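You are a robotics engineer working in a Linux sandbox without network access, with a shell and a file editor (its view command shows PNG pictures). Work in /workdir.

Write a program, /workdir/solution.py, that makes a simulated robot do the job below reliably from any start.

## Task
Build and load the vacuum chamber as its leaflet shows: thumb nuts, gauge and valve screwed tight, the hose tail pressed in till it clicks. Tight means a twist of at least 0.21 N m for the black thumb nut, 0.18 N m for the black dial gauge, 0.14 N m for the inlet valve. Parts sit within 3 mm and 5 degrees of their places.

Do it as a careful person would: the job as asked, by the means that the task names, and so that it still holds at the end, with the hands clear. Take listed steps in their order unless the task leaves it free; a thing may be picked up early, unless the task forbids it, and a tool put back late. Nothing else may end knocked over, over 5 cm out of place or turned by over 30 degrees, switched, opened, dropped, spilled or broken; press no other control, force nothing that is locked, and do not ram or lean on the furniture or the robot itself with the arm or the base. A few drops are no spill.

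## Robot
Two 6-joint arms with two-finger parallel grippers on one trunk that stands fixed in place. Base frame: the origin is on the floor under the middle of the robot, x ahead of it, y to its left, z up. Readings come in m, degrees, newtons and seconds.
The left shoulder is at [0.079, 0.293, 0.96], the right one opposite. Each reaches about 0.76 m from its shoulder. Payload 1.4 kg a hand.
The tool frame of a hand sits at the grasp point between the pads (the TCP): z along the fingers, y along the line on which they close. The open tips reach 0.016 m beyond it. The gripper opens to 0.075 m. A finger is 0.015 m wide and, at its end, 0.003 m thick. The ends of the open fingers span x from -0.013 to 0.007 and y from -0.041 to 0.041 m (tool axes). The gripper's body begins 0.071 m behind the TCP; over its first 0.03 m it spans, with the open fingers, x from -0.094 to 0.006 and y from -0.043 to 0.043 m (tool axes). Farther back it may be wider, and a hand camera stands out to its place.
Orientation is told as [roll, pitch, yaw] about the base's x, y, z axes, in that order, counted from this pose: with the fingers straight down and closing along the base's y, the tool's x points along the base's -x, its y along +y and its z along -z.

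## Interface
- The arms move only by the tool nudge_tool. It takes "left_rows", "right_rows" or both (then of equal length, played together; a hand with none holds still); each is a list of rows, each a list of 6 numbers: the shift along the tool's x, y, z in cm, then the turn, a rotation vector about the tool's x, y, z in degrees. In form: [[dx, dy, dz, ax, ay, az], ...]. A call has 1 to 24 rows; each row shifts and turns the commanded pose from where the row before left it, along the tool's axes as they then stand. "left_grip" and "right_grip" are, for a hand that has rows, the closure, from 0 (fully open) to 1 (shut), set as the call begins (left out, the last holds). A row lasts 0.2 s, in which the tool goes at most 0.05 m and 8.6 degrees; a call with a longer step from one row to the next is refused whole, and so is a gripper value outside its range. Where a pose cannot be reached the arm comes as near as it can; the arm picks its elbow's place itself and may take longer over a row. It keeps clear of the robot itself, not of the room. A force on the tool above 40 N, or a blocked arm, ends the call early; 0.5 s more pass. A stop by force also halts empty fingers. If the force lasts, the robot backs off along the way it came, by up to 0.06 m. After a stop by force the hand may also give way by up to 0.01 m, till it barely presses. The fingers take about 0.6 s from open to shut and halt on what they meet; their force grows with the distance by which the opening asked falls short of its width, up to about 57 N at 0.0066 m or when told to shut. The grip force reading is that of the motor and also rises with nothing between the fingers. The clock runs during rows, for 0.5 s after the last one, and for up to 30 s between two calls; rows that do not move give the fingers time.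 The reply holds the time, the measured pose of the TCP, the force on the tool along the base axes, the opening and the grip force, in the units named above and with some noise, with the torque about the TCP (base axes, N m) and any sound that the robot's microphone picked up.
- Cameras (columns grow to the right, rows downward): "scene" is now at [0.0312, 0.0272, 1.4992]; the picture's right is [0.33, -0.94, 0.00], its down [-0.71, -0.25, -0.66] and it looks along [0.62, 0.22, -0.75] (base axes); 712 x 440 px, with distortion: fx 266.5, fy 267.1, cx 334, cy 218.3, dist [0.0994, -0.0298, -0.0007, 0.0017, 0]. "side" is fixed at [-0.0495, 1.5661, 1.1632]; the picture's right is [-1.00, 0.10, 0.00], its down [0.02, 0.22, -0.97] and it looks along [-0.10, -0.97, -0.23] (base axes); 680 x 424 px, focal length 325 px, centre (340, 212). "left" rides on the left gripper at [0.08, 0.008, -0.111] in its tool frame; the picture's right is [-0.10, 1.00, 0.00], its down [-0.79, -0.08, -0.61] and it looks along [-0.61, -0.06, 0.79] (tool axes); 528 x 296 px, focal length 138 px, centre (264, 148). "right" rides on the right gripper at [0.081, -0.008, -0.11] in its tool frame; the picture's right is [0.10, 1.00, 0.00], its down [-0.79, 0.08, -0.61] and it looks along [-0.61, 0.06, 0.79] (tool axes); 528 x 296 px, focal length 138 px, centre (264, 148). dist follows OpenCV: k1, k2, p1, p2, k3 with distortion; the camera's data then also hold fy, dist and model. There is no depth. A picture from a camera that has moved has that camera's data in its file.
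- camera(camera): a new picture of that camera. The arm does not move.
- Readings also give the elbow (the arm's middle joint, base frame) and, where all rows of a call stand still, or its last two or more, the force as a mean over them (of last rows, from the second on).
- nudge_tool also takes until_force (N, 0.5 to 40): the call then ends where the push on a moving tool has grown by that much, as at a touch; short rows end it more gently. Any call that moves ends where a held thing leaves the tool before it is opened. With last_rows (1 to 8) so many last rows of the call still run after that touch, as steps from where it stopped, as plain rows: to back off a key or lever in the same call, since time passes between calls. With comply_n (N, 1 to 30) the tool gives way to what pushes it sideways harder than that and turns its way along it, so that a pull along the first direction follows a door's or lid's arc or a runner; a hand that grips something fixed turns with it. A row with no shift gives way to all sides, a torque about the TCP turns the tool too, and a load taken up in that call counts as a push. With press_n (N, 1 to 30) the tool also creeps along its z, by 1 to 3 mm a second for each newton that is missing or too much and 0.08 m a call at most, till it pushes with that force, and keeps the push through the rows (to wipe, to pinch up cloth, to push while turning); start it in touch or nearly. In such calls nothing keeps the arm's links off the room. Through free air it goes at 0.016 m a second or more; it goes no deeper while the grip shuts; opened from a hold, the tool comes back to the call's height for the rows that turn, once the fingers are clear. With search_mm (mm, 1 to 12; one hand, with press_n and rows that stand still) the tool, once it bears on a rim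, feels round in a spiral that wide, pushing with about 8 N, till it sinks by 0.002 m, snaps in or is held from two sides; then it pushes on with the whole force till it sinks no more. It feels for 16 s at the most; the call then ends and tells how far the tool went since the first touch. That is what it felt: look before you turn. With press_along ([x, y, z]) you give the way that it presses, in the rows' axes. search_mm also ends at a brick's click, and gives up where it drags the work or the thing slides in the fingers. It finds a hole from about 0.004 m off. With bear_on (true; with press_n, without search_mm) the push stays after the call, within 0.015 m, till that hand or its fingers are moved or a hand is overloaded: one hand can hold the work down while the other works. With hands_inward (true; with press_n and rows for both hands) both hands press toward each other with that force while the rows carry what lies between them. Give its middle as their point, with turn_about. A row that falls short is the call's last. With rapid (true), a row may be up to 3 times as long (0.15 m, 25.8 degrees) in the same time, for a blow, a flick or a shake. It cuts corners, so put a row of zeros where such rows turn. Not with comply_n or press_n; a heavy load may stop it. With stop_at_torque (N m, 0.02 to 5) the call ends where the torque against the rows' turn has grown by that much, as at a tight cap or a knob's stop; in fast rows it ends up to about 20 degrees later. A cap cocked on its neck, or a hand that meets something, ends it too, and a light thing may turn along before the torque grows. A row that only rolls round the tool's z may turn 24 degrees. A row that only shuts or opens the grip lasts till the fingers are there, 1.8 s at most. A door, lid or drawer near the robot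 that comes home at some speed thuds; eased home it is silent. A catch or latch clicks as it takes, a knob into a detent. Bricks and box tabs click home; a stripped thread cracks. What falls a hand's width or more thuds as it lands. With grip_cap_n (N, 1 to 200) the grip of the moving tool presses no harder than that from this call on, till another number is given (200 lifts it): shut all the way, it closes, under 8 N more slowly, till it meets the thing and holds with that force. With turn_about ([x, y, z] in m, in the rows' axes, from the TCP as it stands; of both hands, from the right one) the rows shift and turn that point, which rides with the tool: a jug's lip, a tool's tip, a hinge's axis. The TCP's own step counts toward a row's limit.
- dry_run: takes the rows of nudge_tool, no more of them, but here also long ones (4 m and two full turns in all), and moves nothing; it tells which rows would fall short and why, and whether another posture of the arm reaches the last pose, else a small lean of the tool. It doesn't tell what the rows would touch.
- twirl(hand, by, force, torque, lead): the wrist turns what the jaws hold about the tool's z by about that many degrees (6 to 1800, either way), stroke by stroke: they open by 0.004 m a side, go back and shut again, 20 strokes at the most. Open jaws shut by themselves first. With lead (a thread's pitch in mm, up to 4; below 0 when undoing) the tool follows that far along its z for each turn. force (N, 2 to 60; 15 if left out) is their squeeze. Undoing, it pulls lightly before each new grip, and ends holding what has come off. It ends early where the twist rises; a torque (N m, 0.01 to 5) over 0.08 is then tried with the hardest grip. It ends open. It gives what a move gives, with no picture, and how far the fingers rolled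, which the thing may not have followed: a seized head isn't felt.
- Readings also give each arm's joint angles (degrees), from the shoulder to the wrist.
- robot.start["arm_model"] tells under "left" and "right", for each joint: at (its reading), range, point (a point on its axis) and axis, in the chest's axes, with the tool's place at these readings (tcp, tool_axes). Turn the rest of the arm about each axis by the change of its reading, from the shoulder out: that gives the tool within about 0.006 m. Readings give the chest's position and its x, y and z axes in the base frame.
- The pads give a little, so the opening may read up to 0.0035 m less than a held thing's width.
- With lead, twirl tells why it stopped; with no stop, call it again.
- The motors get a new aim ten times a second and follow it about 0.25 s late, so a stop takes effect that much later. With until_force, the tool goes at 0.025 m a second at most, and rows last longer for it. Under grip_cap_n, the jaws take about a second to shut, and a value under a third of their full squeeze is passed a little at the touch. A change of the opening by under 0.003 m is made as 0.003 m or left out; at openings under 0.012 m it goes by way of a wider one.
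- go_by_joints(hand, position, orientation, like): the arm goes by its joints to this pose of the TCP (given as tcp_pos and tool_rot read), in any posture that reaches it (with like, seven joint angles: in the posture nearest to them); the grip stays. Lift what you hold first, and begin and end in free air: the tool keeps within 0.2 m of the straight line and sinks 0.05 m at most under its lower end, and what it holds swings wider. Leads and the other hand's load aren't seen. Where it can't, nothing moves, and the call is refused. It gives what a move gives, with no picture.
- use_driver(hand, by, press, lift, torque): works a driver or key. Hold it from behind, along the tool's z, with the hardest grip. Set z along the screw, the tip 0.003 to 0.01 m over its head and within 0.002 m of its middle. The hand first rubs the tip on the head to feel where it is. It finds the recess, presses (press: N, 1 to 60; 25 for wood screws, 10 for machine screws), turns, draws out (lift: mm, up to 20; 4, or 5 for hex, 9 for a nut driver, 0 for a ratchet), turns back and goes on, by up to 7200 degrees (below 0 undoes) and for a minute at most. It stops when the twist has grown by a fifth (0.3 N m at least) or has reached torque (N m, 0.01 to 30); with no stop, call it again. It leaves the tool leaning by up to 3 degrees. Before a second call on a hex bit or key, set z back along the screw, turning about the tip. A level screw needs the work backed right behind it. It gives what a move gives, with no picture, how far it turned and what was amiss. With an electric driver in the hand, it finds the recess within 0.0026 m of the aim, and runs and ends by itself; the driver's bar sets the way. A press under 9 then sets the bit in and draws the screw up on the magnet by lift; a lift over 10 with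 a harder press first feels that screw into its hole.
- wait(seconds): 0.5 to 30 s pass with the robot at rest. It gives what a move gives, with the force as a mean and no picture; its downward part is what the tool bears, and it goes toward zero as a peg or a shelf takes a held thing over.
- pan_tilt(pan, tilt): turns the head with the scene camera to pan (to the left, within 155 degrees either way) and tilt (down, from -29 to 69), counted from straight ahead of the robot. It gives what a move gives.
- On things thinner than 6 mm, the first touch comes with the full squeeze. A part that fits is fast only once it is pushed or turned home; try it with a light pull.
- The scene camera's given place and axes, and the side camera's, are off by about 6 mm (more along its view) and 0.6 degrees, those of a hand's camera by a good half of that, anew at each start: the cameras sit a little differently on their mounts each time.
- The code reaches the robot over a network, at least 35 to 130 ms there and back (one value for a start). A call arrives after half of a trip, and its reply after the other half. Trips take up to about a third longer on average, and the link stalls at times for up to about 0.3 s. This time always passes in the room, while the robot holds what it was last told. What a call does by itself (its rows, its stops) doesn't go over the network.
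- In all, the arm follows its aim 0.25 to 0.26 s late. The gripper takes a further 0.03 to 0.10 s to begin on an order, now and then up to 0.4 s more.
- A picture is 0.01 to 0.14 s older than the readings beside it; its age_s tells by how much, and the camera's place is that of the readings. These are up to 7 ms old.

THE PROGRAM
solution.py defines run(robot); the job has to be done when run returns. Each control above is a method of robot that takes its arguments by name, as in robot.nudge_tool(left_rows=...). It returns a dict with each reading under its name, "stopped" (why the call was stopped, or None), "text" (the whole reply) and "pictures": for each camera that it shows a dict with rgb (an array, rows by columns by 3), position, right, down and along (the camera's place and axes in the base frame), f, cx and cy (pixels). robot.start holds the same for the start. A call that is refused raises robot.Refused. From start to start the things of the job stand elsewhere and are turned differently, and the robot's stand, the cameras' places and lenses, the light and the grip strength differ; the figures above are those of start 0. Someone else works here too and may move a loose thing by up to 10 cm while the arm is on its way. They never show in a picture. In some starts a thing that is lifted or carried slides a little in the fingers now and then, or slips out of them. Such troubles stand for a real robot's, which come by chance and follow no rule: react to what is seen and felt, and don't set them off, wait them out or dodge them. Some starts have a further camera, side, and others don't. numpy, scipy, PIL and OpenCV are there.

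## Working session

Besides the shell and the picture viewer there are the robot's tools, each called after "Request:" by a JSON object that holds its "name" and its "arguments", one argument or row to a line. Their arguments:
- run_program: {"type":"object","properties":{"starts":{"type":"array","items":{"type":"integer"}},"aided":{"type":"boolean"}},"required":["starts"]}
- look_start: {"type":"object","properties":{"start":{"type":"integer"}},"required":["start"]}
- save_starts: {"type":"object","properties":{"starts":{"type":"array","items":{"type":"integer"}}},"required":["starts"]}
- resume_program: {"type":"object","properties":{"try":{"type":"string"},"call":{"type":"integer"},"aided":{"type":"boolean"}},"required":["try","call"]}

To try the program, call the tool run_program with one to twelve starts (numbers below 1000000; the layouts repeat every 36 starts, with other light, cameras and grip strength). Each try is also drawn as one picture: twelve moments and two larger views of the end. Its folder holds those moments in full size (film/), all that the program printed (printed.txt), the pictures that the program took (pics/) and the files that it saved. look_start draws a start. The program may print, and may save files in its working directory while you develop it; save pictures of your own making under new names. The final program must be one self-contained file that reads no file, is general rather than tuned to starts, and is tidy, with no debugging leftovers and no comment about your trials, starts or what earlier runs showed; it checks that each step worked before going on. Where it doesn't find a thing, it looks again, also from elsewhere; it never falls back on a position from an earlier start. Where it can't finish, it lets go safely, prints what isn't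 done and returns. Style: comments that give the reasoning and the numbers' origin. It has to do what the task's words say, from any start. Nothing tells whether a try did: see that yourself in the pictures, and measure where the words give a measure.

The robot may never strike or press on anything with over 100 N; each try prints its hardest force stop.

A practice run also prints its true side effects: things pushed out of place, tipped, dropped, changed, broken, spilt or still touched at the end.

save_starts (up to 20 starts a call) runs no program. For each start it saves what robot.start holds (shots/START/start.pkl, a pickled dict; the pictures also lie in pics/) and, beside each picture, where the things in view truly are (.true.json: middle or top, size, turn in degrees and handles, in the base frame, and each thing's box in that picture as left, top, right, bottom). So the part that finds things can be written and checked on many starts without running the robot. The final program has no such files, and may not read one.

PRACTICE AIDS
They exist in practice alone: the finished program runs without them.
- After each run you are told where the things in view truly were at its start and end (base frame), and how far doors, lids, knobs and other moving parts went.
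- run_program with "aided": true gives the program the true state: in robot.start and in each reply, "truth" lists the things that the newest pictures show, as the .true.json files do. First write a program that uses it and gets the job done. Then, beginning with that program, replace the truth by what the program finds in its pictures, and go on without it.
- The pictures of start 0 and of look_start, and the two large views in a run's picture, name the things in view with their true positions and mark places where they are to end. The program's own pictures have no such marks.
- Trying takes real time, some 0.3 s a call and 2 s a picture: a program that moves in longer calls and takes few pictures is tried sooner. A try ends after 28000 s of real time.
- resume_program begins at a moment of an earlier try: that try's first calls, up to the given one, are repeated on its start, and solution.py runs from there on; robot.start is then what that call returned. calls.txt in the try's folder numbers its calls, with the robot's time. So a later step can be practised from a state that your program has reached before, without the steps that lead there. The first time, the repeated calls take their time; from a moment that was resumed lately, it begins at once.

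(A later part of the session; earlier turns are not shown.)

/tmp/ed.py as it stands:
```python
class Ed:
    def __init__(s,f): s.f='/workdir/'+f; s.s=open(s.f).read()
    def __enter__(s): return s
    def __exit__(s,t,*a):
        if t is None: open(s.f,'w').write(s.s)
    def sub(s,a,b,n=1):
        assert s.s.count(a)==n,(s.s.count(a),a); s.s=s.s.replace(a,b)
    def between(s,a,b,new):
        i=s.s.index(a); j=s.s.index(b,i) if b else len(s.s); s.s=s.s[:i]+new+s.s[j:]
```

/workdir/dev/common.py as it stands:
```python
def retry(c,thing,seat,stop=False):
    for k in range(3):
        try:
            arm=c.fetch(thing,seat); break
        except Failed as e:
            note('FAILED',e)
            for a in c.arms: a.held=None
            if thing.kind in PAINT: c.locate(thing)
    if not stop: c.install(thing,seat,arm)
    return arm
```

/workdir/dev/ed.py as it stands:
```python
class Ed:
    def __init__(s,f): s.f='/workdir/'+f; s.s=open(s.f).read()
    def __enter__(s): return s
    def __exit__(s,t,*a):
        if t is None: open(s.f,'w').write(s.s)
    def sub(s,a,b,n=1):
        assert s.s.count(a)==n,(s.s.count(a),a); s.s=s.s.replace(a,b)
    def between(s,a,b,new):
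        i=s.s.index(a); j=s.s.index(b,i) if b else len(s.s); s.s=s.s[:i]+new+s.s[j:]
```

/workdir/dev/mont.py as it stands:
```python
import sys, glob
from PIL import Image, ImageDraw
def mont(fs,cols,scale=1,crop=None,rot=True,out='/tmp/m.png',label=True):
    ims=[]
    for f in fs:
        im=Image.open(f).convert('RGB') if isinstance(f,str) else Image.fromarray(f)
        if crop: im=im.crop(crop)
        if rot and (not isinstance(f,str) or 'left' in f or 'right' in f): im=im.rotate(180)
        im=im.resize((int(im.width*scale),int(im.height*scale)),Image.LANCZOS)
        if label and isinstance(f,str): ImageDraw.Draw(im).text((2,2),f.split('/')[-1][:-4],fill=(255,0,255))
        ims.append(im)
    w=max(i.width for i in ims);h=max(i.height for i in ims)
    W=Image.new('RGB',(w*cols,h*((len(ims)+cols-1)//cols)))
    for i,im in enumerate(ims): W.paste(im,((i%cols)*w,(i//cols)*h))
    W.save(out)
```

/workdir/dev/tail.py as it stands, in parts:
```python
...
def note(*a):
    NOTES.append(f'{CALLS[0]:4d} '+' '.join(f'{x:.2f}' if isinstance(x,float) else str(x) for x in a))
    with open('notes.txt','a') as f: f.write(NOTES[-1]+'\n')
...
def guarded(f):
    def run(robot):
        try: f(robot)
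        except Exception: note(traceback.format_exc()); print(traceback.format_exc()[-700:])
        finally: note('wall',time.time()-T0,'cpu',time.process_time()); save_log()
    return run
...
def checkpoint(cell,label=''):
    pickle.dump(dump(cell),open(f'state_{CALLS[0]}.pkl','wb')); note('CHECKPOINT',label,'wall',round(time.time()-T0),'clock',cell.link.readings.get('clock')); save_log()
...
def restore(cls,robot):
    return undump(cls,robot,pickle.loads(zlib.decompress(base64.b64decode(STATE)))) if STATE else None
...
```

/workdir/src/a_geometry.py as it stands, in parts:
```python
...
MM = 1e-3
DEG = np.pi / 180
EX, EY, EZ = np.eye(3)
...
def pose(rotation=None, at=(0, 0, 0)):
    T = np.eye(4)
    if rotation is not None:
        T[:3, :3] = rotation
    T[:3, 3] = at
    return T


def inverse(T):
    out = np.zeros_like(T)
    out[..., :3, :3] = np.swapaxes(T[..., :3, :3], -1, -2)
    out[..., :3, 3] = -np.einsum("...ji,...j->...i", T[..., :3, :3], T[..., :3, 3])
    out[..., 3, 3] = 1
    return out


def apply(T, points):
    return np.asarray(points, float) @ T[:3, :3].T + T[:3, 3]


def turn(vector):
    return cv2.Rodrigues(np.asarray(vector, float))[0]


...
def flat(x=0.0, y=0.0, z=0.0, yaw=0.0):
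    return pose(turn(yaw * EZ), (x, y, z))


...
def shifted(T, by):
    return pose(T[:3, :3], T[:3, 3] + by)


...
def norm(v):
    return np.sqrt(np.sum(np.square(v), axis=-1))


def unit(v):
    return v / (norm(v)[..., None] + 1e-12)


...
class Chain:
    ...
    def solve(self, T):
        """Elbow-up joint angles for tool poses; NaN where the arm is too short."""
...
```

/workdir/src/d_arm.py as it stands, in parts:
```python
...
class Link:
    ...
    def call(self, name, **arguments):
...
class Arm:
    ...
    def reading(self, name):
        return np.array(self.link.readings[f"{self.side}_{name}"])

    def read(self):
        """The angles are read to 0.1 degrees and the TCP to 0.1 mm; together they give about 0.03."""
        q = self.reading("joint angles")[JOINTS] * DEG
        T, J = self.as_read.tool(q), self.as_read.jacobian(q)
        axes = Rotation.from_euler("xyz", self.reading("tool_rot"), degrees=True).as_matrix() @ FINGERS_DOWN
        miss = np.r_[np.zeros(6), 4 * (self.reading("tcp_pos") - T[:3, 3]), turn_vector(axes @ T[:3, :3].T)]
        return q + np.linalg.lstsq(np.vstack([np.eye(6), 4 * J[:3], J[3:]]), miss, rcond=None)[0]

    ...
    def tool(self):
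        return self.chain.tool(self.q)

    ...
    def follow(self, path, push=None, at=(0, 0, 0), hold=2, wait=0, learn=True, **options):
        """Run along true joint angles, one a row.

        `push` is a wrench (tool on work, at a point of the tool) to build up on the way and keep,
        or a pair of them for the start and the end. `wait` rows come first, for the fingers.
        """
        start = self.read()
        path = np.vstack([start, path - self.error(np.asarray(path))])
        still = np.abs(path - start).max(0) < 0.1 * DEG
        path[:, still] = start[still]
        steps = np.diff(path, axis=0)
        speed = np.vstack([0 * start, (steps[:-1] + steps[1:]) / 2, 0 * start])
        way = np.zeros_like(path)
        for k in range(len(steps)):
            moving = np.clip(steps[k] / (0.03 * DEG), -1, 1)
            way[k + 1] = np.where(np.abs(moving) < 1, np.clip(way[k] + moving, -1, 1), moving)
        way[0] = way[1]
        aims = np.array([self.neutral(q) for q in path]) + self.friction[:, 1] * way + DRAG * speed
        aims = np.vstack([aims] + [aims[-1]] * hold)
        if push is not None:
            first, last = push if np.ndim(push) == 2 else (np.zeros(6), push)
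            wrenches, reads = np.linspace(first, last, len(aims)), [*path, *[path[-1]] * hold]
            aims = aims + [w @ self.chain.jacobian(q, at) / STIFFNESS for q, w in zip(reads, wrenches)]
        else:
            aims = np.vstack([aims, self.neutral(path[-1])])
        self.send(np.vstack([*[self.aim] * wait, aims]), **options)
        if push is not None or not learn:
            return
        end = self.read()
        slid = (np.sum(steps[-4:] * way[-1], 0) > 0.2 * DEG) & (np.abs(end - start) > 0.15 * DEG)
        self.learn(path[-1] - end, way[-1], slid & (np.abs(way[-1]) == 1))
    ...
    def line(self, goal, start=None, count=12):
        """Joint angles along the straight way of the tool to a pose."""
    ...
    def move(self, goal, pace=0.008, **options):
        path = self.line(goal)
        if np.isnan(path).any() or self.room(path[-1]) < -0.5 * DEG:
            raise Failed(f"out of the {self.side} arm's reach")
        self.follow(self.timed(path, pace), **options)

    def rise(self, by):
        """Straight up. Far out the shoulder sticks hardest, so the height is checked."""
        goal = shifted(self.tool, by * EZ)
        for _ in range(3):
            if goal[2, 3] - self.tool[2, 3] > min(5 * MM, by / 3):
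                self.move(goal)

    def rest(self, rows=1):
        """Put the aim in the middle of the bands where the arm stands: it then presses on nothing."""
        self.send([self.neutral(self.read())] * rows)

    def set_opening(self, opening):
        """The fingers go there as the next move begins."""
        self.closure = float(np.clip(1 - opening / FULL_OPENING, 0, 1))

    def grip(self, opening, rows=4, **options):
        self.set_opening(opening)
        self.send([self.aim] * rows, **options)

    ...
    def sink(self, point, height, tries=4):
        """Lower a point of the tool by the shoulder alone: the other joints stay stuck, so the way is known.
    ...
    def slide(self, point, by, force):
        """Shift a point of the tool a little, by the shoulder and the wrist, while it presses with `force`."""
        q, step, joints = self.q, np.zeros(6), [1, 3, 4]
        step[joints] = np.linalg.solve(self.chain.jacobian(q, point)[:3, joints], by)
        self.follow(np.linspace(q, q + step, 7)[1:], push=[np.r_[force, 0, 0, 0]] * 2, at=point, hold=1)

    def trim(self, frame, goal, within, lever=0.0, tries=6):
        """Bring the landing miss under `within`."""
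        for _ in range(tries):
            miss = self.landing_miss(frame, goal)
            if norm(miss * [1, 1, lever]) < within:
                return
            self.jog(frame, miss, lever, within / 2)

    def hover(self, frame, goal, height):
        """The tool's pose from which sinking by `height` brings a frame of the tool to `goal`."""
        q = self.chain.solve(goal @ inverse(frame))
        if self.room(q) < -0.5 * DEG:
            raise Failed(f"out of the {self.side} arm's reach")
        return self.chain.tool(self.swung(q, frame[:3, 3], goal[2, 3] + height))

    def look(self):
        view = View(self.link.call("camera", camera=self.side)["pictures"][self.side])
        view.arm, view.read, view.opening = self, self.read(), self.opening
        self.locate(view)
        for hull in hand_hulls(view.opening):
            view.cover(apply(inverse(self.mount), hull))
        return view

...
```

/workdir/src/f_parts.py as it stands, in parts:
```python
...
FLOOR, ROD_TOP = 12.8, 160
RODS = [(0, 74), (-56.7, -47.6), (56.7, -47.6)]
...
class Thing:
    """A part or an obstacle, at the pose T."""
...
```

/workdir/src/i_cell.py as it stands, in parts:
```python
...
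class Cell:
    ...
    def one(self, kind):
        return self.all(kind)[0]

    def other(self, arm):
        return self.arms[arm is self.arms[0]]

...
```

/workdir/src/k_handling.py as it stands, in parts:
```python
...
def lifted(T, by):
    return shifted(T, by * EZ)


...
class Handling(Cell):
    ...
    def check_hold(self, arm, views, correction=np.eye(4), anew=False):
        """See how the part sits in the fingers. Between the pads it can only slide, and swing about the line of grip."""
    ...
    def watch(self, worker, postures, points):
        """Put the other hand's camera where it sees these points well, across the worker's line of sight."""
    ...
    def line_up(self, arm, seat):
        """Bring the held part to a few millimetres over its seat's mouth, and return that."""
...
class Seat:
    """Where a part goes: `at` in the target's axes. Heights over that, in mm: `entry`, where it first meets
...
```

```bash
cd /workdir && cat dev/lib.py dev/t4.py build.py; ls start0/pics; ls runs/030_start0 | head -40; tail -60 runs/030_start0/notes.txt
```

```text
"""dev: loads src/*.py into one namespace and adds offline helpers"""
import glob, pickle, sys, os, json
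sys.path.insert(0,'/workdir/dev')
for _f in sorted(glob.glob('/workdir/src/*.py')): exec(compile(open(_f).read(),_f,'exec'))
from mont import mont
np.set_printoptions(precision=3,suppress=True,linewidth=170)
def read_tool(s,h): return pose(Rotation.from_euler('xyz',s[h+'_tool_rot'],degrees=True).as_matrix()@FINGERS_DOWN,s[h+'_tcp_pos'])
def draw(v,items,scale=3,boxsize=None,centre=None,masked=True,rot=False,col=(255,0,255)):
    im=cv2.resize(v.rgb,None,fx=scale,fy=scale,interpolation=cv2.INTER_CUBIC); U=[np.zeros((0,2))]
    for m,T in items:
        o=Outline(v,m,T,[i for i in items if i[0] is not m and not isinstance(i[0][0],Wire)],masked); U.append(o.at)
        for u in (o.at+.5)*scale-.5: cv2.circle(im,(int(round(u[0])),int(round(u[1]))),0 if scale<7 else 1,col,-1)
    if boxsize is not None:
        U=np.vstack(U); c=v.project(np.array(centre)) if centre is not None else (U.min(0)+U.max(0))/2 if len(U) else v.middle
        bw,bh=(boxsize,boxsize) if np.isscalar(boxsize) else boxsize
        x0=int(np.clip(c[0]*scale-bw/2,0,im.shape[1]-bw)); y0=int(np.clip(c[1]*scale-bh/2,0,im.shape[0]-bh)); im=im[y0:y0+bh,x0:x0+bw]
    return np.ascontiguousarray(im[::-1,::-1] if rot else im)
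def shape_fit(views,poses,make,P,free,reach=1.5,iters=4,spread=(1,1,1,.2,.2,.2),masked=True,others=(),quiet=False):
    """shape parameters (mm) and one pose per view, each held toward its start"""
    P0=list(poses); W=np.diag(1/(np.array(spread)*np.repeat([MM,DEG],3))**2)
    for it in range(iters):
        nf=len(free); H=np.zeros((nf,nf)); bb=np.zeros(nf); st=[]; ss=0;sw=0
        for v,To,Tp in zip(views,poses,P0):
            mk=(lambda P: make(P,v)) if make.__code__.co_argcount==2 else make
            o=Outline(v,mk(P),To,others,masked); eye=inverse(o.to_camera)[:3,3]; Js=[]
            if len(o.at)<6: st.append((np.zeros((6,6)),np.zeros((6,nf)),np.zeros(6))); continue
            for k in free:
                X2=np.vstack([c for s in mk({**P,k:P[k]+1e-4}) for c in s.curves(eye)])[:,:3]
                Js.append(((o.pixels(X2[o.shown])-o.at)*o.normals).sum(1)/1e-4 if len(X2)==len(o.shown) else np.zeros(len(o.at)))
            Js=np.stack(Js,1); d,w=o.measure(reach); w=o.weights*w/(1+(d/(reach*.5))**2)**2/.25; J=o.jacobian(); back=inverse(To)@Tp
            A=np.linalg.inv(J.T@(J*w[:,None])+W); B=J.T@(Js*w[:,None]); c=J.T@(w*d)+W@np.r_[back[:3,3],turn_vector(back)]
            H+=Js.T@(Js*w[:,None])-B.T@A@B; bb+=Js.T@(w*d)-B.T@A@c; st.append((A,B,c)); ss+=(w*d*d).sum(); sw+=w.sum()
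        x=np.linalg.solve(H+np.eye(nf)*.3,bb)
        P={**P,**{k:P[k]+dx for k,dx in zip(free,x)}}; poses=[To@nudged(A@(c-B@x)) for To,(A,B,c) in zip(poses,st)]
    if not quiet: print({k:round(float(P[k]),2) for k in free},'rms',round(np.sqrt(ss/sw),3))
    return P,poses
def ortho(V,To,z,ext,res=.25,centre=(0,0),mode='median',hide=None):
    xs=np.arange(-ext,ext,res)+res/2; X=np.stack(np.meshgrid(xs+centre[0],-xs+centre[1]),-1); X=np.dstack([X,np.full(X.shape[:2],z)])*MM; out=[]
    for k,v in enumerate(V):
        T=To[k] if isinstance(To,list) else To
        uv=v.project(apply(T,X)); im=sample(v.rgb,uv).astype(np.float32); im[~v.usable(uv)]=np.nan; out.append(im)
    import warnings; warnings.simplefilter('ignore')
    return np.nan_to_num((np.nanmedian if mode=='median' else np.nanmean)(out,0)).clip(0,255).astype(np.uint8)
def ticks(im,x0,y1,res,step=10):
    h,w=im.shape[:2]; im=np.ascontiguousarray(im)
    for x in np.arange(np.ceil(x0/step)*step,x0+w*res,step): u=int((x-x0)/res); cv2.line(im,(u,0),(u,8),(255,0,255)); cv2.putText(im,f'{x:.0f}',(u-8,20),0,.35,(255,0,255))
    for y in np.arange(np.floor(y1/step)*step,y1-h*res,-step): u=int((y1-y)/res); cv2.line(im,(0,u),(8,u),(255,0,255)); cv2.putText(im,f'{y:.0f}',(10,u+4),0,.35,(255,0,255))
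    return im
class FakeLink:
    def __init__(s,start): s.readings=dict(start); s.pic=None
    def call(s,name,**k): return {'pictures':s.pic}
def replay(run,start=None):
    """arms and views of a logged run"""
    L=pickle.load(open(f'/workdir/runs/{run}/log.pkl','rb'))
    st=L[0]['start'] if 'start' in L[0] else pickle.load(open(f'/workdir/shots/{start}/start.pkl','rb'))
    link=FakeLink(st); arms={h:Arm(link,h) for h in ('left','right')}; V=[]
    for i,l in enumerate(L):
        if l['name']=='camera':
            c=l['args']['camera']; link.readings.update(l['state']); link.pic=l['pics']
            V.append(arms[c].look() if c in arms else View(l['pics'][c])); V[-1].index=i; V[-1].state=l['state']
    return L,arms,V
def load1():
    """start 1 close-ups (009) and base views (006), bundle adjusted"""
    L,arms,V=replay('009_start1',1); L6,_,V6=replay('006_start1',1)
    cal,P,P6=pickle.load(open('/workdir/runs/009_start1/cal.pkl','rb'))
    for h in arms: arms[h].offsets,arms[h].mount=cal[h]
    for v,T in zip(V+V6,P+P6): v.T=T
    return arms,V,V6
def sideview(v,T,xr,zr,res=.25,y=0,step=None):
    """picture resampled on the plane y=const of frame T (mm)"""
    xs=np.arange(xr[0],xr[1],res)+res/2; zs=np.arange(zr[1],zr[0],-res)-res/2
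    X,Z=np.meshgrid(xs,zs); P=np.dstack([X,0*X+y,Z])*MM
    uv=v.project(apply(T,P)); im=sample(v.rgb,uv); im[~v.usable(uv)]=0
    return ticks(im,xr[0],zr[1],res,step or (10 if res<.6 else 50))
def facing(v,x,y,z=.74):
    """frame at (x,y,z) whose -y points to the camera"""
    d=np.array([x,y])-v.T[:2,3]; return flat(x,y,z,np.arctan2(d[1],d[0])-np.pi/2)
def top(V,T,z,ext,res=.25,centre=(0,0),mode='median'): return ticks(ortho(V,T,z,ext,res,centre,mode),centre[0]-ext,centre[1]+ext,res)
def show(ims,cols,scale=1,out='/tmp/m.png'): mont([np.ascontiguousarray(i) for i in ims],cols,scale,rot=False,out=out)
def nearest(V,p,n,margin=12):
    vs=[v for v in V if v.arm and v.usable(v.project(np.array(p))+np.array([[0,0],[margin,0],[-margin,0],[0,margin],[0,-margin]])).all()]
    return sorted(vs,key=lambda v:apply(inverse(v.T),p)[2])[:n]
def measure_part(V,make,P,T,free,n=12,others=(),h=.01,spread=(4,4,3,.5,.5,3),reaches=(4,3,2,1.5,1.5),masked=True):
    vs=nearest(V,T[:3,3]+h*EZ,n)
    for i in range(2):
        f=Fit(vs,make(P),T,spread,others,reaches=reaches if i==0 else (2,1.5),start=None if i==0 else f.T)
        P,poses=shape_fit(vs,[f.T]*len(vs),make,P,free,reach=2 if i==0 else 1.5,iters=4,spread=(1,1,1,.2,.2,.2),others=others,quiet=i==0)
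    print('  at',f.T[:3,3]*1000,'yaw',yaw_of(f.T)/DEG,'tilt',tilt_of(f.T)/DEG,'match',round(f.match,2),len(vs))
    return P,vs,poses
from PIL import Image
def load_log(run):
    d=glob.glob(f'/workdir/runs/{int(run):03d}_*')[0] if str(run).isdigit() else f'/workdir/runs/{run}'
    L=pickle.load(open(d+'/log.pkl','rb')); state={}
    fs={c:sorted(glob.glob(d+f'/pics/*_{c}.png'),key=lambda f:int(os.path.basename(f).split('_')[0])) for c in ('left','right','scene','side')}
    for l in L:
        state={**state,**l['reply']}; l['state']=state
        for c,p in (l['reply'].get('pictures') or {}).items():
            if fs[c]: p['file']=fs[c].pop(0)
    return L
def with_rgb(pics): return {c:{**p,'rgb':np.array(Image.open(p['file']).convert('RGB'))} for c,p in pics.items() if 'file' in p}
def log_views(L,cal=None):
    link=FakeLink({**L[0]['reply'],'pictures':with_rgb(L[0]['reply']['pictures'])}); arms={h:Arm(link,h) for h in ('left','right')}; V=[]
    if cal:
        for h in arms: arms[h].offsets,arms[h].mount,arms[h].chain.root=cal[h]
    for l in L:
        if l['name']=='camera':
            c=l['args']['camera']; link.readings.update(l['state']); link.pic=with_rgb(l['reply']['pictures'])
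            V.append(arms[c].look() if c in arms else View(link.pic[c])); V[-1].n=l['n']; V[-1].state=l['state']
    return arms,V
KIND={'chamber base':'base','flat black gasket':'black gasket','red rim gasket':'red gasket','clear chamber tube':'tube','white blank cradle':'cradle','steel sinker weight':'sinker','chamber lid':'lid','maple pen blank':'blank','wide steel washer':'washer','blue sealing ring':'ring','black thumb nut':'nut'}
def truth(s):
    out={}
    for f in glob.glob(f'/workdir/shots/{s}/pics/*.true.json'):
        for t in json.load(open(f))['things']:
            k=KIND.get(t['name'],t['name']); T=flat(*t['centre'][:2],t['foot_top_z'][0],t['yaw']*DEG)
            if k=='lid': T=T@flat(0,-.0125,0)
            if not any(norm(T[:3,3]-U[:3,3])<.005 for U in out.get(k,[])): out.setdefault(k,[]).append(T)
    return out
exec(open('/workdir/dev/tail.py').read().replace('Link.call=_call',''))
def note(*a): print(*[f'{x:.2f}' if isinstance(x,float) else x for x in a])
def checkpoint(*a): pass
class NoRobot: start={}
def load_state(run,n,cls=None):
    d=glob.glob(f'/workdir/runs/{int(run):03d}_*')[0] if str(run).isdigit() else f'/workdir/runs/{run}'
    return undump(cls or globals().get('Job',Cell),NoRobot(),pickle.load(open(f'{d}/state_{n}.pkl','rb')))
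def view_at(L,c,n):
    l=[l for l in L if l['n']==n and l['name']=='camera'][0]; side=l['args']['camera']
    c.link.readings.update(l['state']); pics=with_rgb(l['reply']['pictures']); c.link.call=lambda *a,**k:{'pictures':pics}
    v=c.look({a.side:a for a in c.arms}.get(side)); v.n=n; return v
def cams(L): return [(l['n'],l['args']['camera'][0]) for l in L if l['name']=='camera']
def crop(v,p,scale=8,size=(640,480),items=(),rot=True):
    return draw(v,list(items),scale,size,np.array(p),rot=rot)
def _t(robot):
    c=restore(Handling,robot); l,r=c.arms; link=c.link
    def wr(a): return np.r_[a.reading('contact_force'),a.reading('moment')]
    base=c.one('base'); G=l.tool; push=np.zeros(6); last=push.copy(); push[0]=-13; push[5]=.3
    for k in range(1,7):
        goal=shifted(G,-.015*k*EX); lag=goal[:3,3]-l.tool[:3,3]
        l.follow(l.timed(l.line(goal,shifted(goal,.015*EX)),.004),push=np.array([last,push]))
        lag=goal[:3,3]-l.tool[:3,3]; ang=turn_vector(goal@inverse(l.tool))
        note('drag',push,lag*1000,ang/DEG,wr(l),l.opening*1000); last=push.copy(); push[:2]+=250*lag[:2]; push[5]+=5*ang[2]
    l.rest(3); l.grip(.014); 
    base.T=shifted(base.T,(l.tool[:3,3]-G[:3,3])*[1,1,0]); l.move(lifted(l.tool,.04)); c.find_again(base,l); l.move(lifted(l.tool,.12),.012); c.find_again(base,l); note(fmt(base.T)); checkpoint(c,'dragged')
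run=guarded(_t)
"""python build.py [final | dev] [extra.py] [--state file.pkl]"""
import sys, glob, re, base64, zlib
args=sys.argv[1:]; final='final' in args
text=''.join(open(f).read() for f in sorted(glob.glob('/workdir/src/*.py')))
if final:
    text=''.join(l for l in text.splitlines(True) if not l.rstrip().endswith('#dev'))
else:
    text+='\n'+open('/workdir/dev/tail.py').read()
    if '--state' in args:
        text+='\nSTATE=%r\n'%base64.b64encode(zlib.compress(open(args[args.index('--state')+1],'rb').read()))
    for a in args:
        if a.endswith('.py'): text+='\n'+open(a).read()
compile(text,'solution.py','exec'); open('/workdir/solution.py','w').write(text); print(len(text.splitlines()),'lines')
000_left.json
000_left.png
000_right.json
000_right.png
000_scene.json
000_scene.png
000_side.json
000_side.png
calls.txt
film
film.png
log.pkl
notes.txt
pics
printed.txt
solution.py
state_431.pkl
state_437.pkl
state_444.pkl
state_452.pkl
state_463.pkl
state_470.pkl
state_478.pkl
state_492.pkl
state_504.pkl
state_507.pkl
state_510.pkl
state_525.pkl
state_535.pkl
state_539.pkl
state_606.pkl
state_620.pkl
state_630.pkl
state_634.pkl
state_642.pkl
state_667.pkl
state_676.pkl
state_681.pkl
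 635       kept 0.71
 635     miss [ 1.51 -3.12] 0.02 askew 0.12 above 7.29
 639       sank 0.26 0.25 [0.27 1.64]
 640       sank 0.25 0.22 [0.46 1.64]
 641       sank 0.24 -0.02 [0.44 1.64]
 642     anchor right [0.54 4.6  2.53] [0.92 0.59 0.18] 0.86 0.60
 642     target [ 0.11 -0.1  -0.02] 0.77 0.43
 642     held [-0.34  0.06 -0.26] [-0.02 -2.83  0.  ] 0.81 0.61 20.40
 642       kept 0.71
 642     miss [-1.01  0.26] 0.01 askew 1.35 above 4.73
 642 CHECKPOINT lined up washer wall 522 clock 1074.60
 649     under -0.25 at [0.75 0.09 0.  ] [0.77 0.11]
 650     under -0.49 at [ 1.09 -0.24 -0.  ] [ 1.13 -0.19]
 654     under 1.87 at [-0.91 -0.14  0.  ] [-1.07 -0.31]
 658     under 2.37 at [-0.47 -0.79  0.  ] [-0.68 -1.02]
 659     under 13.47 at [ 0.36 -0.27  0.  ] [-0.97 -1.67]
 660     down [-0.39 -1.43  5.39] [-0.52  0.11 -0.08]
 667     anchor right [1.27 4.08 2.93] [1.02 0.58 0.11] 0.87 0.62
 667     anchor left [ 0.01 -1.01  0.69] [-0.43  0.32  0.08] 0.00 0.00
 667   SITS washer [-2.18 -0.82  0.08] [ 1.61 -0.21 -0.  ] 0.61 0.69
 667 CHECKPOINT done washer wall 668 clock 1120.00
 667 PLAN nut left 0.74 18.00 [100. 150.]
 669   sight nut [ 1.63  0.57 -0.75] -0.00 0.98 0.84
 671   sight nut [ 0.19  0.07 -0.88] -0.00 0.92 0.84
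 673       sank 1.57 -0.12 [-0.58  1.6 ]
 673   at grasp [ 0.1  -0.24 -0.53] [-0.1   0.31 -0.28]
 674   opening 28.80 21.4
 676     held [ 0.42 -0.08 -0.1 ] [ 0.01  2.42 -0.  ] 0.84 0.57 28.80
 676       kept 0.84
 676 CHECKPOINT took nut wall 679 clock 1135.90
 680     anchor left [ 1.01  0.97 -0.05] [ 0.08 -0.    0.22] 0.76 0.65
 680     target [ 0.05 -0.13  0.03] 0.65 0.70
 680     held [ 0.12 -0.09 -0.08] [ 0.03  0.35 -0.  ] 0.84 0.56 28.80
 680       kept 0.84
 681 CHECKPOINT over nut wall 691 clock 1149.70
 682     anchor left [ 1.26  2.26 -0.36] [0.1  0.07 0.55] 0.77 0.65
 682     target [-0.25 -0.24 -0.04] 0.52 0.73
 682     held [ 0.09  0.02 -0.12] [-0.02  0.2   0.  ] 0.77 0.58 28.80
 682       kept 0.77
 682     miss [0.37 0.25] 0.00 askew 0.07 above 17.00
 683       sank 2.09 -0.30 [-0.08  1.59]
 684     anchor left [ 1.35  1.72 -0.67] [-0.2   0.17  0.34] 0.79 0.61
 684     target [-0.02 -0.06  0.  ] 0.00 0.22
 684     held [ 0.06 -0.05 -0.17] [-0.01 -0.45 -0.  ] 0.84 0.56 28.80
 684       kept 0.84
 684     miss [1.   0.96] 0.00 askew 0.43 above 3.64
 684   watch 2.58 False [-194.22  -87.23   44.9 ]
 693     under -0.45 at [-0.47 -0.36  0.  ] [-0.39 -0.4 ]
 694     under -0.50 at [-0.49  0.38  0.  ] [-0.4   0.34]
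 695     under -0.32 at [-1.64  0.47  0.  ] [-1.58  0.45]
 696     under -0.22 at [-1.47  0.48  0.  ] [-1.43  0.46]
 697     under -0.17 at [-1.24  0.93  0.  ] [-1.21  0.92]
 698     under -0.06 at [0.01 0.15 0.  ] [0.02 0.14]
 699     under 0.07 at [-1.17  0.3   0.  ] [-1.18  0.31]
 700     under 0.14 at [-0.16  0.78  0.  ] [-0.18  0.79]
 701     under 0.35 at [ 1.27 -0.19  0.  ] [ 1.21 -0.16]
 702     under 0.53 at [-1.02 -0.28  0.  ] [-1.12 -0.24]
 703     under 0.66 at [ 0.86 -0.24  0.  ] [ 0.75 -0.19]
 704     under 0.69 at [-0.56  0.49  0.  ] [-0.68  0.54]
 705 wall 783.55 cpu 17.29
```

View /workdir/start0/pics/000_scene.png

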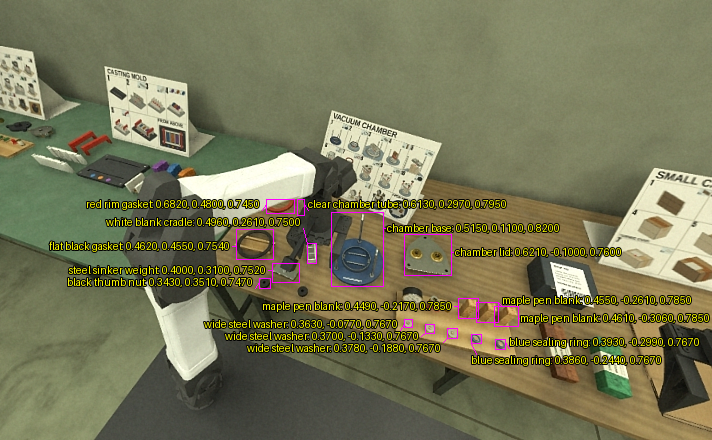

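```bash
cd /workdir && cat > /tmp/e.py <<'EOF'
exec(open('dev/ed.py').read())
with Ed('src/d_arm.py') as e:
    e.sub('''        or a pair of them for the start and the end. `wait` rows come first, for the fingers.''','''        or several, spread evenly over the rows. `wait` rows come first, for the fingers.''')
    e.sub('''            first, last = push if np.ndim(push) == 2 else (np.zeros(6), push)
            wrenches, reads = np.linspace(first, last, len(aims)), [*path, *[path[-1]] * hold]
''','''            knots = np.array(push if np.ndim(push) == 2 else (np.zeros(6), push))
            rows = np.linspace(0, len(knots) - 1, len(aims))
            wrenches = np.column_stack([np.interp(rows, range(len(knots)), part) for part in knots.T])
            reads = [*path, *[path[-1]] * hold]
''')
EOF
python /tmp/e.py
cat > dev/t6.py <<'EOF'
def tr(c,arm,kind,p=None):
    v=c.link.call('camera',camera=arm.side); p=(arm.tool@arm.in_hand)[:3,3] if p is None else p
    t=[t for t in v.get('truth',[]) if kind in t['name']]
    if t: t=min(t,key=lambda t:norm(np.array(t['centre'])-p)); note('   TRUTH',t['centre'],t['foot_top_z'],t['yaw'])
def hook(c,arm,mouth,dx,dy,tilt):
    pt=arm.in_hand[:3,3]; y=unit(arm.tool[:3,1]*[1,1,0]); far=np.cross(y,EZ); rim=mouth[2,3]
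    rel=lambda: np.array([far,y,EZ])@((arm.tool@arm.in_hand)[:3,3]-mouth[:3,3])*1000
    P=lambda s,z,t: pose(turn(-t*DEG*y)@mouth[:3,:3],mouth[:3,3]+(s*far+dy*y+z*EZ)*MM)
    m=P(dx,0,tilt)
    arm.move(arm.hover(arm.in_hand,m,.011),.004); arm.trim(arm.in_hand,m,.5*MM); arm.sink(pt,rim+.003); arm.sink(pt,rim-.004,0); a=rel()
    arm.slide(pt,far*.005-.001*EZ,far*1.5-2*EZ); b=rel()
    T=arm.tool@arm.in_hand; goal=pose(mouth[:3,:3],T[:3,3])
    w=lambda s,z: np.r_[s*far-z*EZ,0,0,0]
    path=arm.line(goal@inverse(arm.in_hand),count=9)[1:]
    arm.follow(path,push=[w(1.5,2),w(1,3),w(0,3.5)],at=pt); d=rel()
    arm.sink(pt,rim-.012,0); e=rel()
    note('HOOK',(dx,dy,tilt),a,b,d,e,'IN' if e[2]<-3.5 else 'no'); return e[2]<-3.5
def spin(c,arm,mouth,dx,dy,by):
    pt=arm.in_hand[:3,3]; y=unit(arm.tool[:3,1]*[1,1,0]); far=np.cross(y,EZ); rim=mouth[2,3]
    rel=lambda: np.array([far,y,EZ])@((arm.tool@arm.in_hand)[:3,3]-mouth[:3,3])*1000
    m=shifted(mouth,(dx*far+dy*y)*MM)
    arm.move(arm.hover(arm.in_hand,m,.011),.004); arm.trim(arm.in_hand,m,.5*MM); arm.sink(pt,rim+.003); arm.sink(pt,rim-.004,0); out=[rel()]
    A=flat(*(arm.tool@arm.in_hand)[:3,3]); H=inverse(A)@arm.tool; down=[[0,0,-3,0,0,0]]*2
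    for a,b in ((0,by),(by,-by),(-by,0)):
        n=int(abs(b-a)/6)+2; arm.follow(arm.chain.solve(np.array([A@flat(yaw=(a+(b-a)*k)*DEG)@H for k in np.linspace(0,1,n)[1:]])),push=down,at=pt); out.append(rel())
        if out[-1][2]<-3.5: break
    note('SPIN',(dx,dy),*out,'IN' if out[-1][2]<-3.5 else 'no'); return out[-1][2]<-3.5
def off(c,arm,mouth):
    arm.rest(); arm.rise(mouth[2,3]+.009-(arm.tool@arm.in_hand)[2,3]); c.check_hold(arm,[c.look(arm)],anew=True)
def _t(robot):
    c=restore(Handling,robot); l,r=c.arms; base=c.one('base'); arm=l; nut=arm.held
    rods=lambda k:Thing('rod',base.T@pose(at=np.r_[RODS[k],ROD_TOP]*MM))
    for cam in ('scene','right','left'):
        v=c.link.call('camera',camera=cam)
        for t in v.get('truth',[]):
            if any(k in t['name'] for k in('washer','lid','nut')): note(cam,t['name'],t['centre'],t['foot_top_z'])
    seat=Seat(rods(1),(0,0,-21),21,45,.45); arm.grip(0,5,grip_cap_n=45)
    mouth=c.line_up(arm,seat); c.watch(arm,np.array([arm.q]),apply(mouth,nut.corners[::3])); o=c.other(arm)
    for dx,dy,tilt in [(-2.5,0,12),(-2.5,1,12),(-2.5,-1,12),(-2.5,0,7)]:
        hook(c,arm,mouth,dx,dy,tilt); c.look(o); off(c,arm,mouth)
    for dx,dy in [(0,0),(0,0)]:
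        spin(c,arm,mouth,dx,dy,35); c.look(o); off(c,arm,mouth)
    for dy in (0,.7,-.7,1.4,-1.4):
        mouth=c.line_up(arm,seat)
        if hook(c,arm,mouth,-2.5,dy,12): break
        off(c,arm,mouth)
    else: return
    where=lambda: ((arm.tool@arm.in_hand)[:3,3]-mouth[:3,3])*1000
    def st(s,look=True):
        note(s,where(),(arm.aim-arm.read())/DEG,arm.opening*1000,arm.reading('moment'),c.link.readings['clock'])
        if look: tr(c,arm,'nut')
    down=np.array([[0,0,-3,0,0,0]]*2,float); at=arm.in_hand[:3,3]
    arm.move(lifted(mouth,-10*MM)@inverse(arm.in_hand),.003,push=down,at=at); st('down'); c.look(o)
    arm.rest(); arm.grip(.044,5); st('released'); c.look(o); checkpoint(c,'nut released')
    arm.move(lifted(mouth,-16*MM)@inverse(arm.in_hand),.003); st('lowered'); c.look(o)
    A=flat(*mouth[:2,3],mouth[2,3]-16*MM); H=inverse(A)@lifted(mouth,-16*MM)@inverse(arm.in_hand)
    def path(a,b,dz=0):
        n=int(abs(b-a)/7)+2; return arm.chain.solve(np.array([A@flat(z=dz*k,yaw=(a+(b-a)*k)*DEG)@H for k in np.linspace(0,1,n)[1:]]))
    arm.follow(path(0,50))
    for k in range(14):
        arm.set_opening(0); arm.follow(path(50,-50,-.0005),push=down*.6,at=at,wait=4,grip_cap_n=12); st('turn',k%2==0)
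        arm.rest(); arm.set_opening(.042); arm.follow(path(-50,50),wait=1); st('back',False)
        if k%3==0: c.look(o)
run=guarded(_t)
EOF
python build.py dev/common.py dev/t6.py --state runs/030_start0/state_681.pkl
```

```text
2159 lines
```

Request:
{"name": "resume_program", "arguments": {
  "try": "030_start0",
  "call": 681,
  "aided": true
}}

```text
start 0: the program ran to its end; ended at 1598 s after 221 calls; force stops 0; side effects: none; picture: runs/031_start0/film.png
truly, at the start (base frame, m): chamber base middle [0.515, 0.11, 0.82], turned -83.0 degrees; flat black gasket middle [0.462, 0.455, 0.754], turned -86.0 degrees; red rim gasket middle [0.682, 0.48, 0.745], turned -173.0 degrees; clear chamber tube middle [0.613, 0.297, 0.795], turned 98.0 degrees; white blank cradle middle [0.496, 0.261, 0.75], turned -155.0 degrees; steel sinker weight middle [0.4, 0.31, 0.752], turned -95.0 degrees; chamber lid middle [0.621, -0.1, 0.76], turned -80.0 degrees; maple pen blank middle [0.449, -0.217, 0.785], turned -82.0 degrees; maple pen blank middle [0.455, -0.261, 0.785], turned -82.0 degrees; maple pen blank middle [0.461, -0.306, 0.785], turned -82.0 degrees; wide steel washer middle [0.363, -0.077, 0.767], turned -82.0 degrees; wide steel washer middle [0.37, -0.133, 0.767], turned -82.0 degrees; wide steel washer middle [0.378, -0.188, 0.767], turned -82.0 degrees; blue sealing ring middle [0.386, -0.244, 0.767], turned -82.0 degrees; blue sealing ring middle [0.393, -0.299, 0.767], turned -82.0 degrees; black thumb nut middle [0.343, 0.351, 0.747], turned 45.0 degrees
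truly, at the end (base frame, m): chamber base middle [0.436, 0.111, 0.82], turned -79.0 degrees; flat black gasket middle [0.437, 0.111, 0.755], turned -136.0 degrees; red rim gasket middle [0.434, 0.111, 0.866], turned 139.0 degrees; clear chamber tube middle [0.435, 0.111, 0.812], turned 68.0 degrees; white blank cradle middle [0.435, 0.11, 0.763], turned 101.0 degrees; steel sinker weight middle [0.434, 0.108, 0.842], turned 100.0 degrees; chamber lid middle [0.448, 0.112, 0.879], turned -79.0 degrees; maple pen blank middle [0.431, 0.133, 0.797], turned 12.0 degrees; maple pen blank middle [0.436, 0.11, 0.797], turned 11.0 degrees; maple pen blank middle [0.44, 0.086, 0.797], turned 13.0 degrees; wide steel washer middle [0.378, 0.157, 0.878], turned -41.0 degrees; wide steel washer middle [0.508, 0.124, 0.878], turned -42.0 degrees; wide steel washer middle [0.419, 0.06, 0.878], turned -53.0 degrees; blue sealing ring middle [0.385, -0.243, 0.767], turned -82.0 degrees; blue sealing ring middle [0.393, -0.299, 0.767], turned -82.0 degrees; black thumb nut middle [0.378, 0.157, 0.889], turned 65.0 degrees
```

```bash
cd /workdir; grep -v -e "sank" -e "kept" -e anchor runs/031_start0/notes.txt | cut -c1-230
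```

```text
 682 scene chamber lid [0.448, 0.112, 0.879] [0.871, 0.887]
 682 scene wide steel washer [0.378, 0.157, 0.878] [0.877, 0.879]
 682 scene wide steel washer [0.508, 0.124, 0.878] [0.877, 0.879]
 682 scene wide steel washer [0.419, 0.06, 0.878] [0.877, 0.879]
 682 scene black thumb nut [0.376, 0.154, 0.925] [0.915, 0.934]
 682 scene black thumb nut [0.356, 0.23, 0.747] [0.74, 0.755]
 683 right chamber lid [0.448, 0.112, 0.879] [0.871, 0.887]
 683 right wide steel washer [0.378, 0.157, 0.878] [0.877, 0.879]
 683 right wide steel washer [0.508, 0.124, 0.878] [0.877, 0.879]
 683 right wide steel washer [0.419, 0.06, 0.878] [0.877, 0.879]
 683 right black thumb nut [0.376, 0.154, 0.925] [0.915, 0.934]
 683 right black thumb nut [0.356, 0.23, 0.747] [0.74, 0.755]
 683 right black thumb nut [0.683, 0.036, 0.747] [0.74, 0.755]
 684 left chamber lid [0.448, 0.112, 0.879] [0.871, 0.887]
 684 left wide steel washer [0.378, 0.157, 0.878] [0.877, 0.879]
 684 left wide steel washer [0.508, 0.124, 0.878] [0.877, 0.879]
 684 left wide steel washer [0.419, 0.06, 0.878] [0.877, 0.879]
 684 left black thumb nut [0.376, 0.154, 0.925] [0.915, 0.934]
 686     target [-0.1  -0.05 -0.02] 0.55 0.73
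 686     held [-0.   0.  -0.2] [-0.03  0.45  0.  ] 0.76 0.59 28.80
 686     miss [1.35 1.34] 0.00 askew 0.13 above 17.55
 690     target [-0.13 -0.29  0.  ] 1.00 0.19
 690     held [ 0.01 -0.04 -0.24] [ 0.04 -0.25 -0.  ] 0.84 0.58 28.80
 690     miss [ 0.01 -0.2 ] 0.00 askew 0.98 above 2.78
 690   watch 2.57 False [-194.22  -87.23   44.9 ]
 699 HOOK (-2.5, 0, 12) [-2.52  0.76 -0.02] [-1.29  0.97 -0.16] [-2.06  1.23 -0.19] [-1.75  0.35  0.03] no
 703     held [ 0.   -0.08 -0.25] [ 0.01  0.09 -0.  ] 0.84 0.58 28.80
 710 HOOK (-2.5, 1, 12) [-2.78  1.01 -0.37] [-1.7   1.35 -0.45] [-2.27  2.24 -0.37] [-1.72  1.33 -0.24] no
 714     held [-0.08 -0.04 -0.28] [-0.01 -0.52 -0.  ] 0.84 0.58 28.80
 721 HOOK (-2.5, -1, 12) [-2.4  -1.44 -0.21] [-1.11 -1.   -0.42] [-1.67 -0.02 -0.24] [-1.   -0.54 -0.37] no
 725     held [ 0.   -0.05 -0.24] [-0.01  0.07 -0.  ] 0.84 0.58 28.80
 731 HOOK (-2.5, 0, 7) [-2.63 -0.84 -0.36] [-1.35 -0.78 -0.28] [-1.88  0.52 -0.25] [-1.25 -0.22 -0.29] no
 735     held [-0.02 -0.06 -0.25] [-0.01  0.01 -0.  ] 0.84 0.58 28.80
 741 SPIN (0, 0) [-0.05 -0.62 -0.11] [ 1.91 -0.36 -0.24] [-3.64 -1.98 -0.16] [-0.97 -2.79 -0.27] no
 745     held [-0.01 -0.11 -0.26] [ 0.01  0.06 -0.01] 0.84 0.58 28.80
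 753 SPIN (0, 0) [-0.29 -0.11 -0.16] [ 1.77 -0.14 -0.05] [-2.93  0.2  -0.3 ] [-1.32  0.06 -0.07] no
 757     held [ 0.01 -0.04 -0.28] [-0.01  0.02 -0.  ] 0.84 0.58 28.80
 758     target [ 0.01 -0.11  0.01] 0.78 0.73
 758     held [-0.01 -0.07 -0.24] [ 0.    0.05 -0.  ] 0.84 0.58 28.80
 758     miss [ 2.35 -2.39] 0.00 askew 1.53 above 12.45
 762     target [0.1 0.2 0. ] 0.80 0.32
 762     held [-0.01 -0.03 -0.26] [-0.01 -0.19 -0.  ] 0.84 0.58 28.80
 762     miss [-0.25  2.48] 0.01 askew 1.47 above 5.77
 766     target [0. 0. 0.] 0.00 0.00
 766     held [-0.04  0.01 -0.21] [ 0.08 -0.95 -0.  ] 0.84 0.58 28.80
 766     miss [ 0.43 -0.33] 0.01 askew 1.99 above 2.95
 773 HOOK (-2.5, 0, 12) [-1.83  0.47  0.45] [-0.57  1.25  0.3 ] [-1.12  1.29  0.31] [-0.59  1.11  0.48] no
 776     held [-0.07 -0.08 -0.23] [ 0.01 -0.13 -0.  ] 0.84 0.58 28.80
 777     target [-0.04 -0.09 -0.  ] 0.42 0.54
 777     held [-0.05 -0.08 -0.26] [ 0.   -0.15 -0.  ] 0.84 0.58 28.80
 777     miss [ 2.48 -2.7 ] -0.01 askew 1.01 above 11.45
 780     target [-0.08 -0.18  0.  ] 1.00 0.22
 780     held [-0.07 -0.02 -0.24] [ 0.02 -0.66 -0.  ] 0.84 0.58 28.80
 780     miss [ 0.24 -0.08] -0.01 askew 0.97 above 4.07
 789 HOOK (-2.5, 0.7, 12) [-2.67  1.33 -0.03] [-0.53  2.13 -0.15] [-1.07  1.84 -0.03] [-0.71  1.57  0.03] no
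 792     held [-0.02 -0.04 -0.21] [-0.02  0.06 -0.  ] 0.84 0.58 28.80
 793     target [ 0.02 -0.11  0.02] 0.78 0.73
 793     held [-0.02 -0.06 -0.22] [-0.01  0.09 -0.  ] 0.84 0.58 28.80
 793     miss [-0.03 -1.67] -0.00 askew 1.55 above 10.67
 797     target [-0.07 -0.14 -0.  ] 0.93 0.27
 797     held [-0.05 -0.   -0.31] [ 0.   -0.88 -0.  ] 0.84 0.58 28.80
 797     miss [ 0.46 -0.01] -0.00 askew 1.67 above 4.58
 806 HOOK (-2.5, -0.7, 12) [-2.35  0.34 -0.42] [-0.91  0.56 -0.2 ] [-1.46  0.77 -0.44] [-0.98  0.7  -0.32] no
 809     held [-0.02 -0.07 -0.26] [ 0.01 -0.02 -0.  ] 0.84 0.58 28.80
 810     target [ 0.12 -0.14  0.05] 0.93 0.62
 810     held [-0.03 -0.08 -0.23] [ 0.02  0.07 -0.  ] 0.84 0.58 28.80
 810     miss [ 1.8  -0.93] -0.00 askew 1.38 above 11.06
 814     target [-0.03 -0.21  0.01] 0.97 0.32
 814     held [-0.01 -0.04 -0.25] [-0.01 -0.17 -0.  ] 0.84 0.58 28.80
 814     miss [-0.27 -0.16] -0.00 askew 1.08 above 4.97
 821 HOOK (-2.5, 1.4, 12) [-2.82  1.82 -0.15] [0.15 2.29 0.15] [-0.1   2.13 -0.22] [ 0.42  1.72 -0.41] no
 824     held [-0.01 -0.14 -0.17] [ 0.02  0.34 -0.01] 0.84 0.57 28.80
 825     target [-0.02 -0.16  0.01] 0.57 0.73
 825     held [ 0.01 -0.08 -0.19] [ 0.    0.48 -0.  ] 0.83 0.57 28.80
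 825     miss [ 0.4 -0.8] 0.01 askew 1.95 above 13.31
 830     target [0.06 0.11 0.  ] 1.00 0.19
 830     held [-0.05  0.01 -0.17] [ 0.06 -0.59 -0.  ] 0.85 0.58 28.80
 830     miss [-0.46  0.28] 0.01 askew 2.10 above 2.68
 837 HOOK (-2.5, -1.4, 12) [-2.5  -0.98  0.15] [ 4.52 -0.8  -4.05] [  3.06   0.13 -12.02] [  3.06   0.13 -12.02] IN
 838 down [  3.53  -1.36 -13.46] [-0.38 -1.31  0.43  0.94 -0.68 -0.67] 28.80 [0.5  0.04 0.04] 1420.50
 839    TRUTH [0.378, 0.157, 0.894] [0.886, 0.901] 17.00
 842 released [  3.89  -1.56 -13.19] [-0.46 -0.09 -0.67 -0.03  0.06 -0.05] 43.80 [ 0.01  0.03 -0.02] 1423.40
 843    TRUTH [0.378, 0.157, 0.894] [0.886, 0.901] 17.00
 844 CHECKPOINT nut released wall 1335 clock 1423.40
 845 lowered [ -0.37   0.17 -17.09] [-0.4  -0.07 -1.07  0.28  0.04  0.02] 43.80 [0.   0.03 0.05] 1425.70
 846    TRUTH [0.378, 0.157, 0.894] [0.886, 0.901] 17.00
 849 turn [  0.92  -1.39 -16.19] [-0.95  2.19 -2.02  2.42 -0.41 -1.09] 28.70 [-0.02 -0.21  0.04] 1435.40
 850    TRUTH [0.379, 0.157, 0.893] [0.886, 0.901] -83.00
 852 back [  0.45  -1.07 -16.36] [-0.48 -0.18 -0.82  0.3   0.11 -0.01] 41.70 [-0.03  0.    0.  ] 1441.30
 854 turn [  0.15   0.53 -16.88] [-0.93  2.21 -2.19  2.41 -0.74 -1.29] 29.10 [-0.06  0.    0.07] 1447.70
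 856 back [ -0.21  -0.71 -16.2 ] [-0.53 -0.03 -1.02  0.43  0.14 -0.02] 42.10 [0.   0.03 0.  ] 1453.50
 857 turn [  0.16   0.47 -16.77] [-1.03  2.28 -2.29  2.46 -0.76 -1.03] 29.40 [ 0.05 -0.18  0.07] 1459.60
 858    TRUTH [0.379, 0.157, 0.893] [0.885, 0.9] 79.00
 860 back [ -0.25   0.95 -15.95] [-0.46  0.23 -1.35  0.63 -0.04  0.05] 42.40 [-0.01  0.05  0.  ] 1465.50
 861 turn [  0.42   0.1  -16.26] [-0.94  2.25 -2.36  2.53 -0.63 -1.13] 28.80 [-0.02 -0.07  0.05] 1471.60
 863 back [ -0.66   0.81 -16.18] [-0.44  0.23 -1.59  0.75 -0.03  0.06] 41.90 [-0.01 -0.02  0.03] 1477.40
 865 turn [  0.29  -0.04 -16.57] [-0.94  1.99 -2.28  2.38 -0.67 -1.33] 29.00 [-0.05 -0.07  0.06] 1483.80
 866    TRUTH [0.378, 0.157, 0.892] [0.885, 0.9] -121.00
 868 back [ -0.26  -0.82 -14.51] [-0.59  0.08 -1.22  0.38  0.03  0.03] 42.00 [ 0.02 -0.01 -0.03] 1489.70
 869 turn [  0.49   0.07 -14.8 ] [-0.97  2.21 -1.94  1.85 -0.56 -0.83] 29.40 [ 0.02 -0.2   0.02] 1495.80
 871 back [ -0.4   -0.51 -15.47] [-0.59  0.11 -1.26  0.37  0.07 -0.06] 42.40 [ 0.03  0.04 -0.02] 1501.60
 872 turn [  0.48  -0.03 -15.78] [-1.04  1.92 -1.76  1.67 -0.6  -1.01] 29.10 [ 0.01 -0.1   0.06] 1507.80
 873    TRUTH [0.378, 0.157, 0.891] [0.884, 0.899] 40.00
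 875 back [  1.08  -0.58 -16.12] [-0.54  0.01 -1.33  0.75  0.09  0.01] 42.10 [-0.03 -0.04 -0.04] 1513.80
 877 turn [  0.64  -0.75 -16.99] [-1.2   2.2  -2.48  2.79 -0.77 -1.36] 28.80 [ 0.05 -0.06  0.08] 1520.20
 879 back [  0.01  -0.13 -15.83] [-0.45  0.15 -1.41  0.71  0.3   0.1 ] 41.90 [-0.03  0.04  0.  ] 1526.00
 880 turn [  0.84  -0.62 -16.05] [-1.16  2.21 -2.33  2.58 -0.71 -1.21] 29.30 [0.02 0.02 0.07] 1532.20
 881    TRUTH [0.378, 0.157, 0.891] [0.883, 0.898] -156.00
 883 back [ -1.82  -0.48 -15.6 ] [-0.65  0.4  -1.75  0.64  0.25 -0.13] 42.10 [0.03 0.   0.01] 1538.20
 884 turn [  0.22   0.92 -16.13] [-1.11  2.66 -2.56  2.58 -0.83 -1.43] 29.30 [ 0.01 -0.11  0.06] 1544.50
 886 back [ -0.54  -1.03 -16.56] [-0.82  0.08 -1.21  0.43  0.07 -0.25] 42.10 [-0.02 -0.01  0.  ] 1550.30
 888 turn [  0.12   0.59 -16.88] [-1.14  2.24 -2.25  2.27 -0.61 -1.44] 28.80 [ 0.02 -0.09  0.1 ] 1556.50
 889    TRUTH [0.378, 0.157, 0.89] [0.883, 0.898] 4.00
 891 back [ -0.59   1.06 -16.08] [-0.67  0.56 -1.83  0.92 -0.   -0.02] 41.90 [-0.04  0.01 -0.01] 1562.40
 892 turn [  0.57  -0.89 -16.24] [-1.32  2.44 -2.42  2.55 -0.7  -1.56] 29.30 [-0.05  0.05  0.09] 1568.70
 894 back [ -1.39   0.29 -16.84] [-0.83  0.57 -2.02  0.9  -0.11 -0.18] 42.10 [-0.01 -0.02 -0.03] 1574.30
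 895 turn [  0.14   0.37 -16.81] [-1.31  2.57 -2.92  2.76 -0.95 -1.61] 29.30 [-0.1   0.05  0.08] 1580.50
 896    TRUTH [0.378, 0.157, 0.889] [0.882, 0.897] 164.00
 898 back [ -0.29   0.22 -15.08] [-0.82  0.64 -1.95  0.81 -0.19 -0.31] 42.10 [-0.02 -0.01  0.01] 1586.30
 900 turn [  0.13   0.46 -15.77] [-1.36  2.3  -2.36  1.98 -1.06 -1.51] 28.80 [ 0.03 -0.08  0.03] 1592.50
 902 back [  0.73  -0.2  -14.78] [-0.84  0.24 -1.4   0.39 -0.24 -0.32] 41.90 [-0.01  0.01 -0.01] 1598.30
 902 wall 1782.49 cpu 7.48
```

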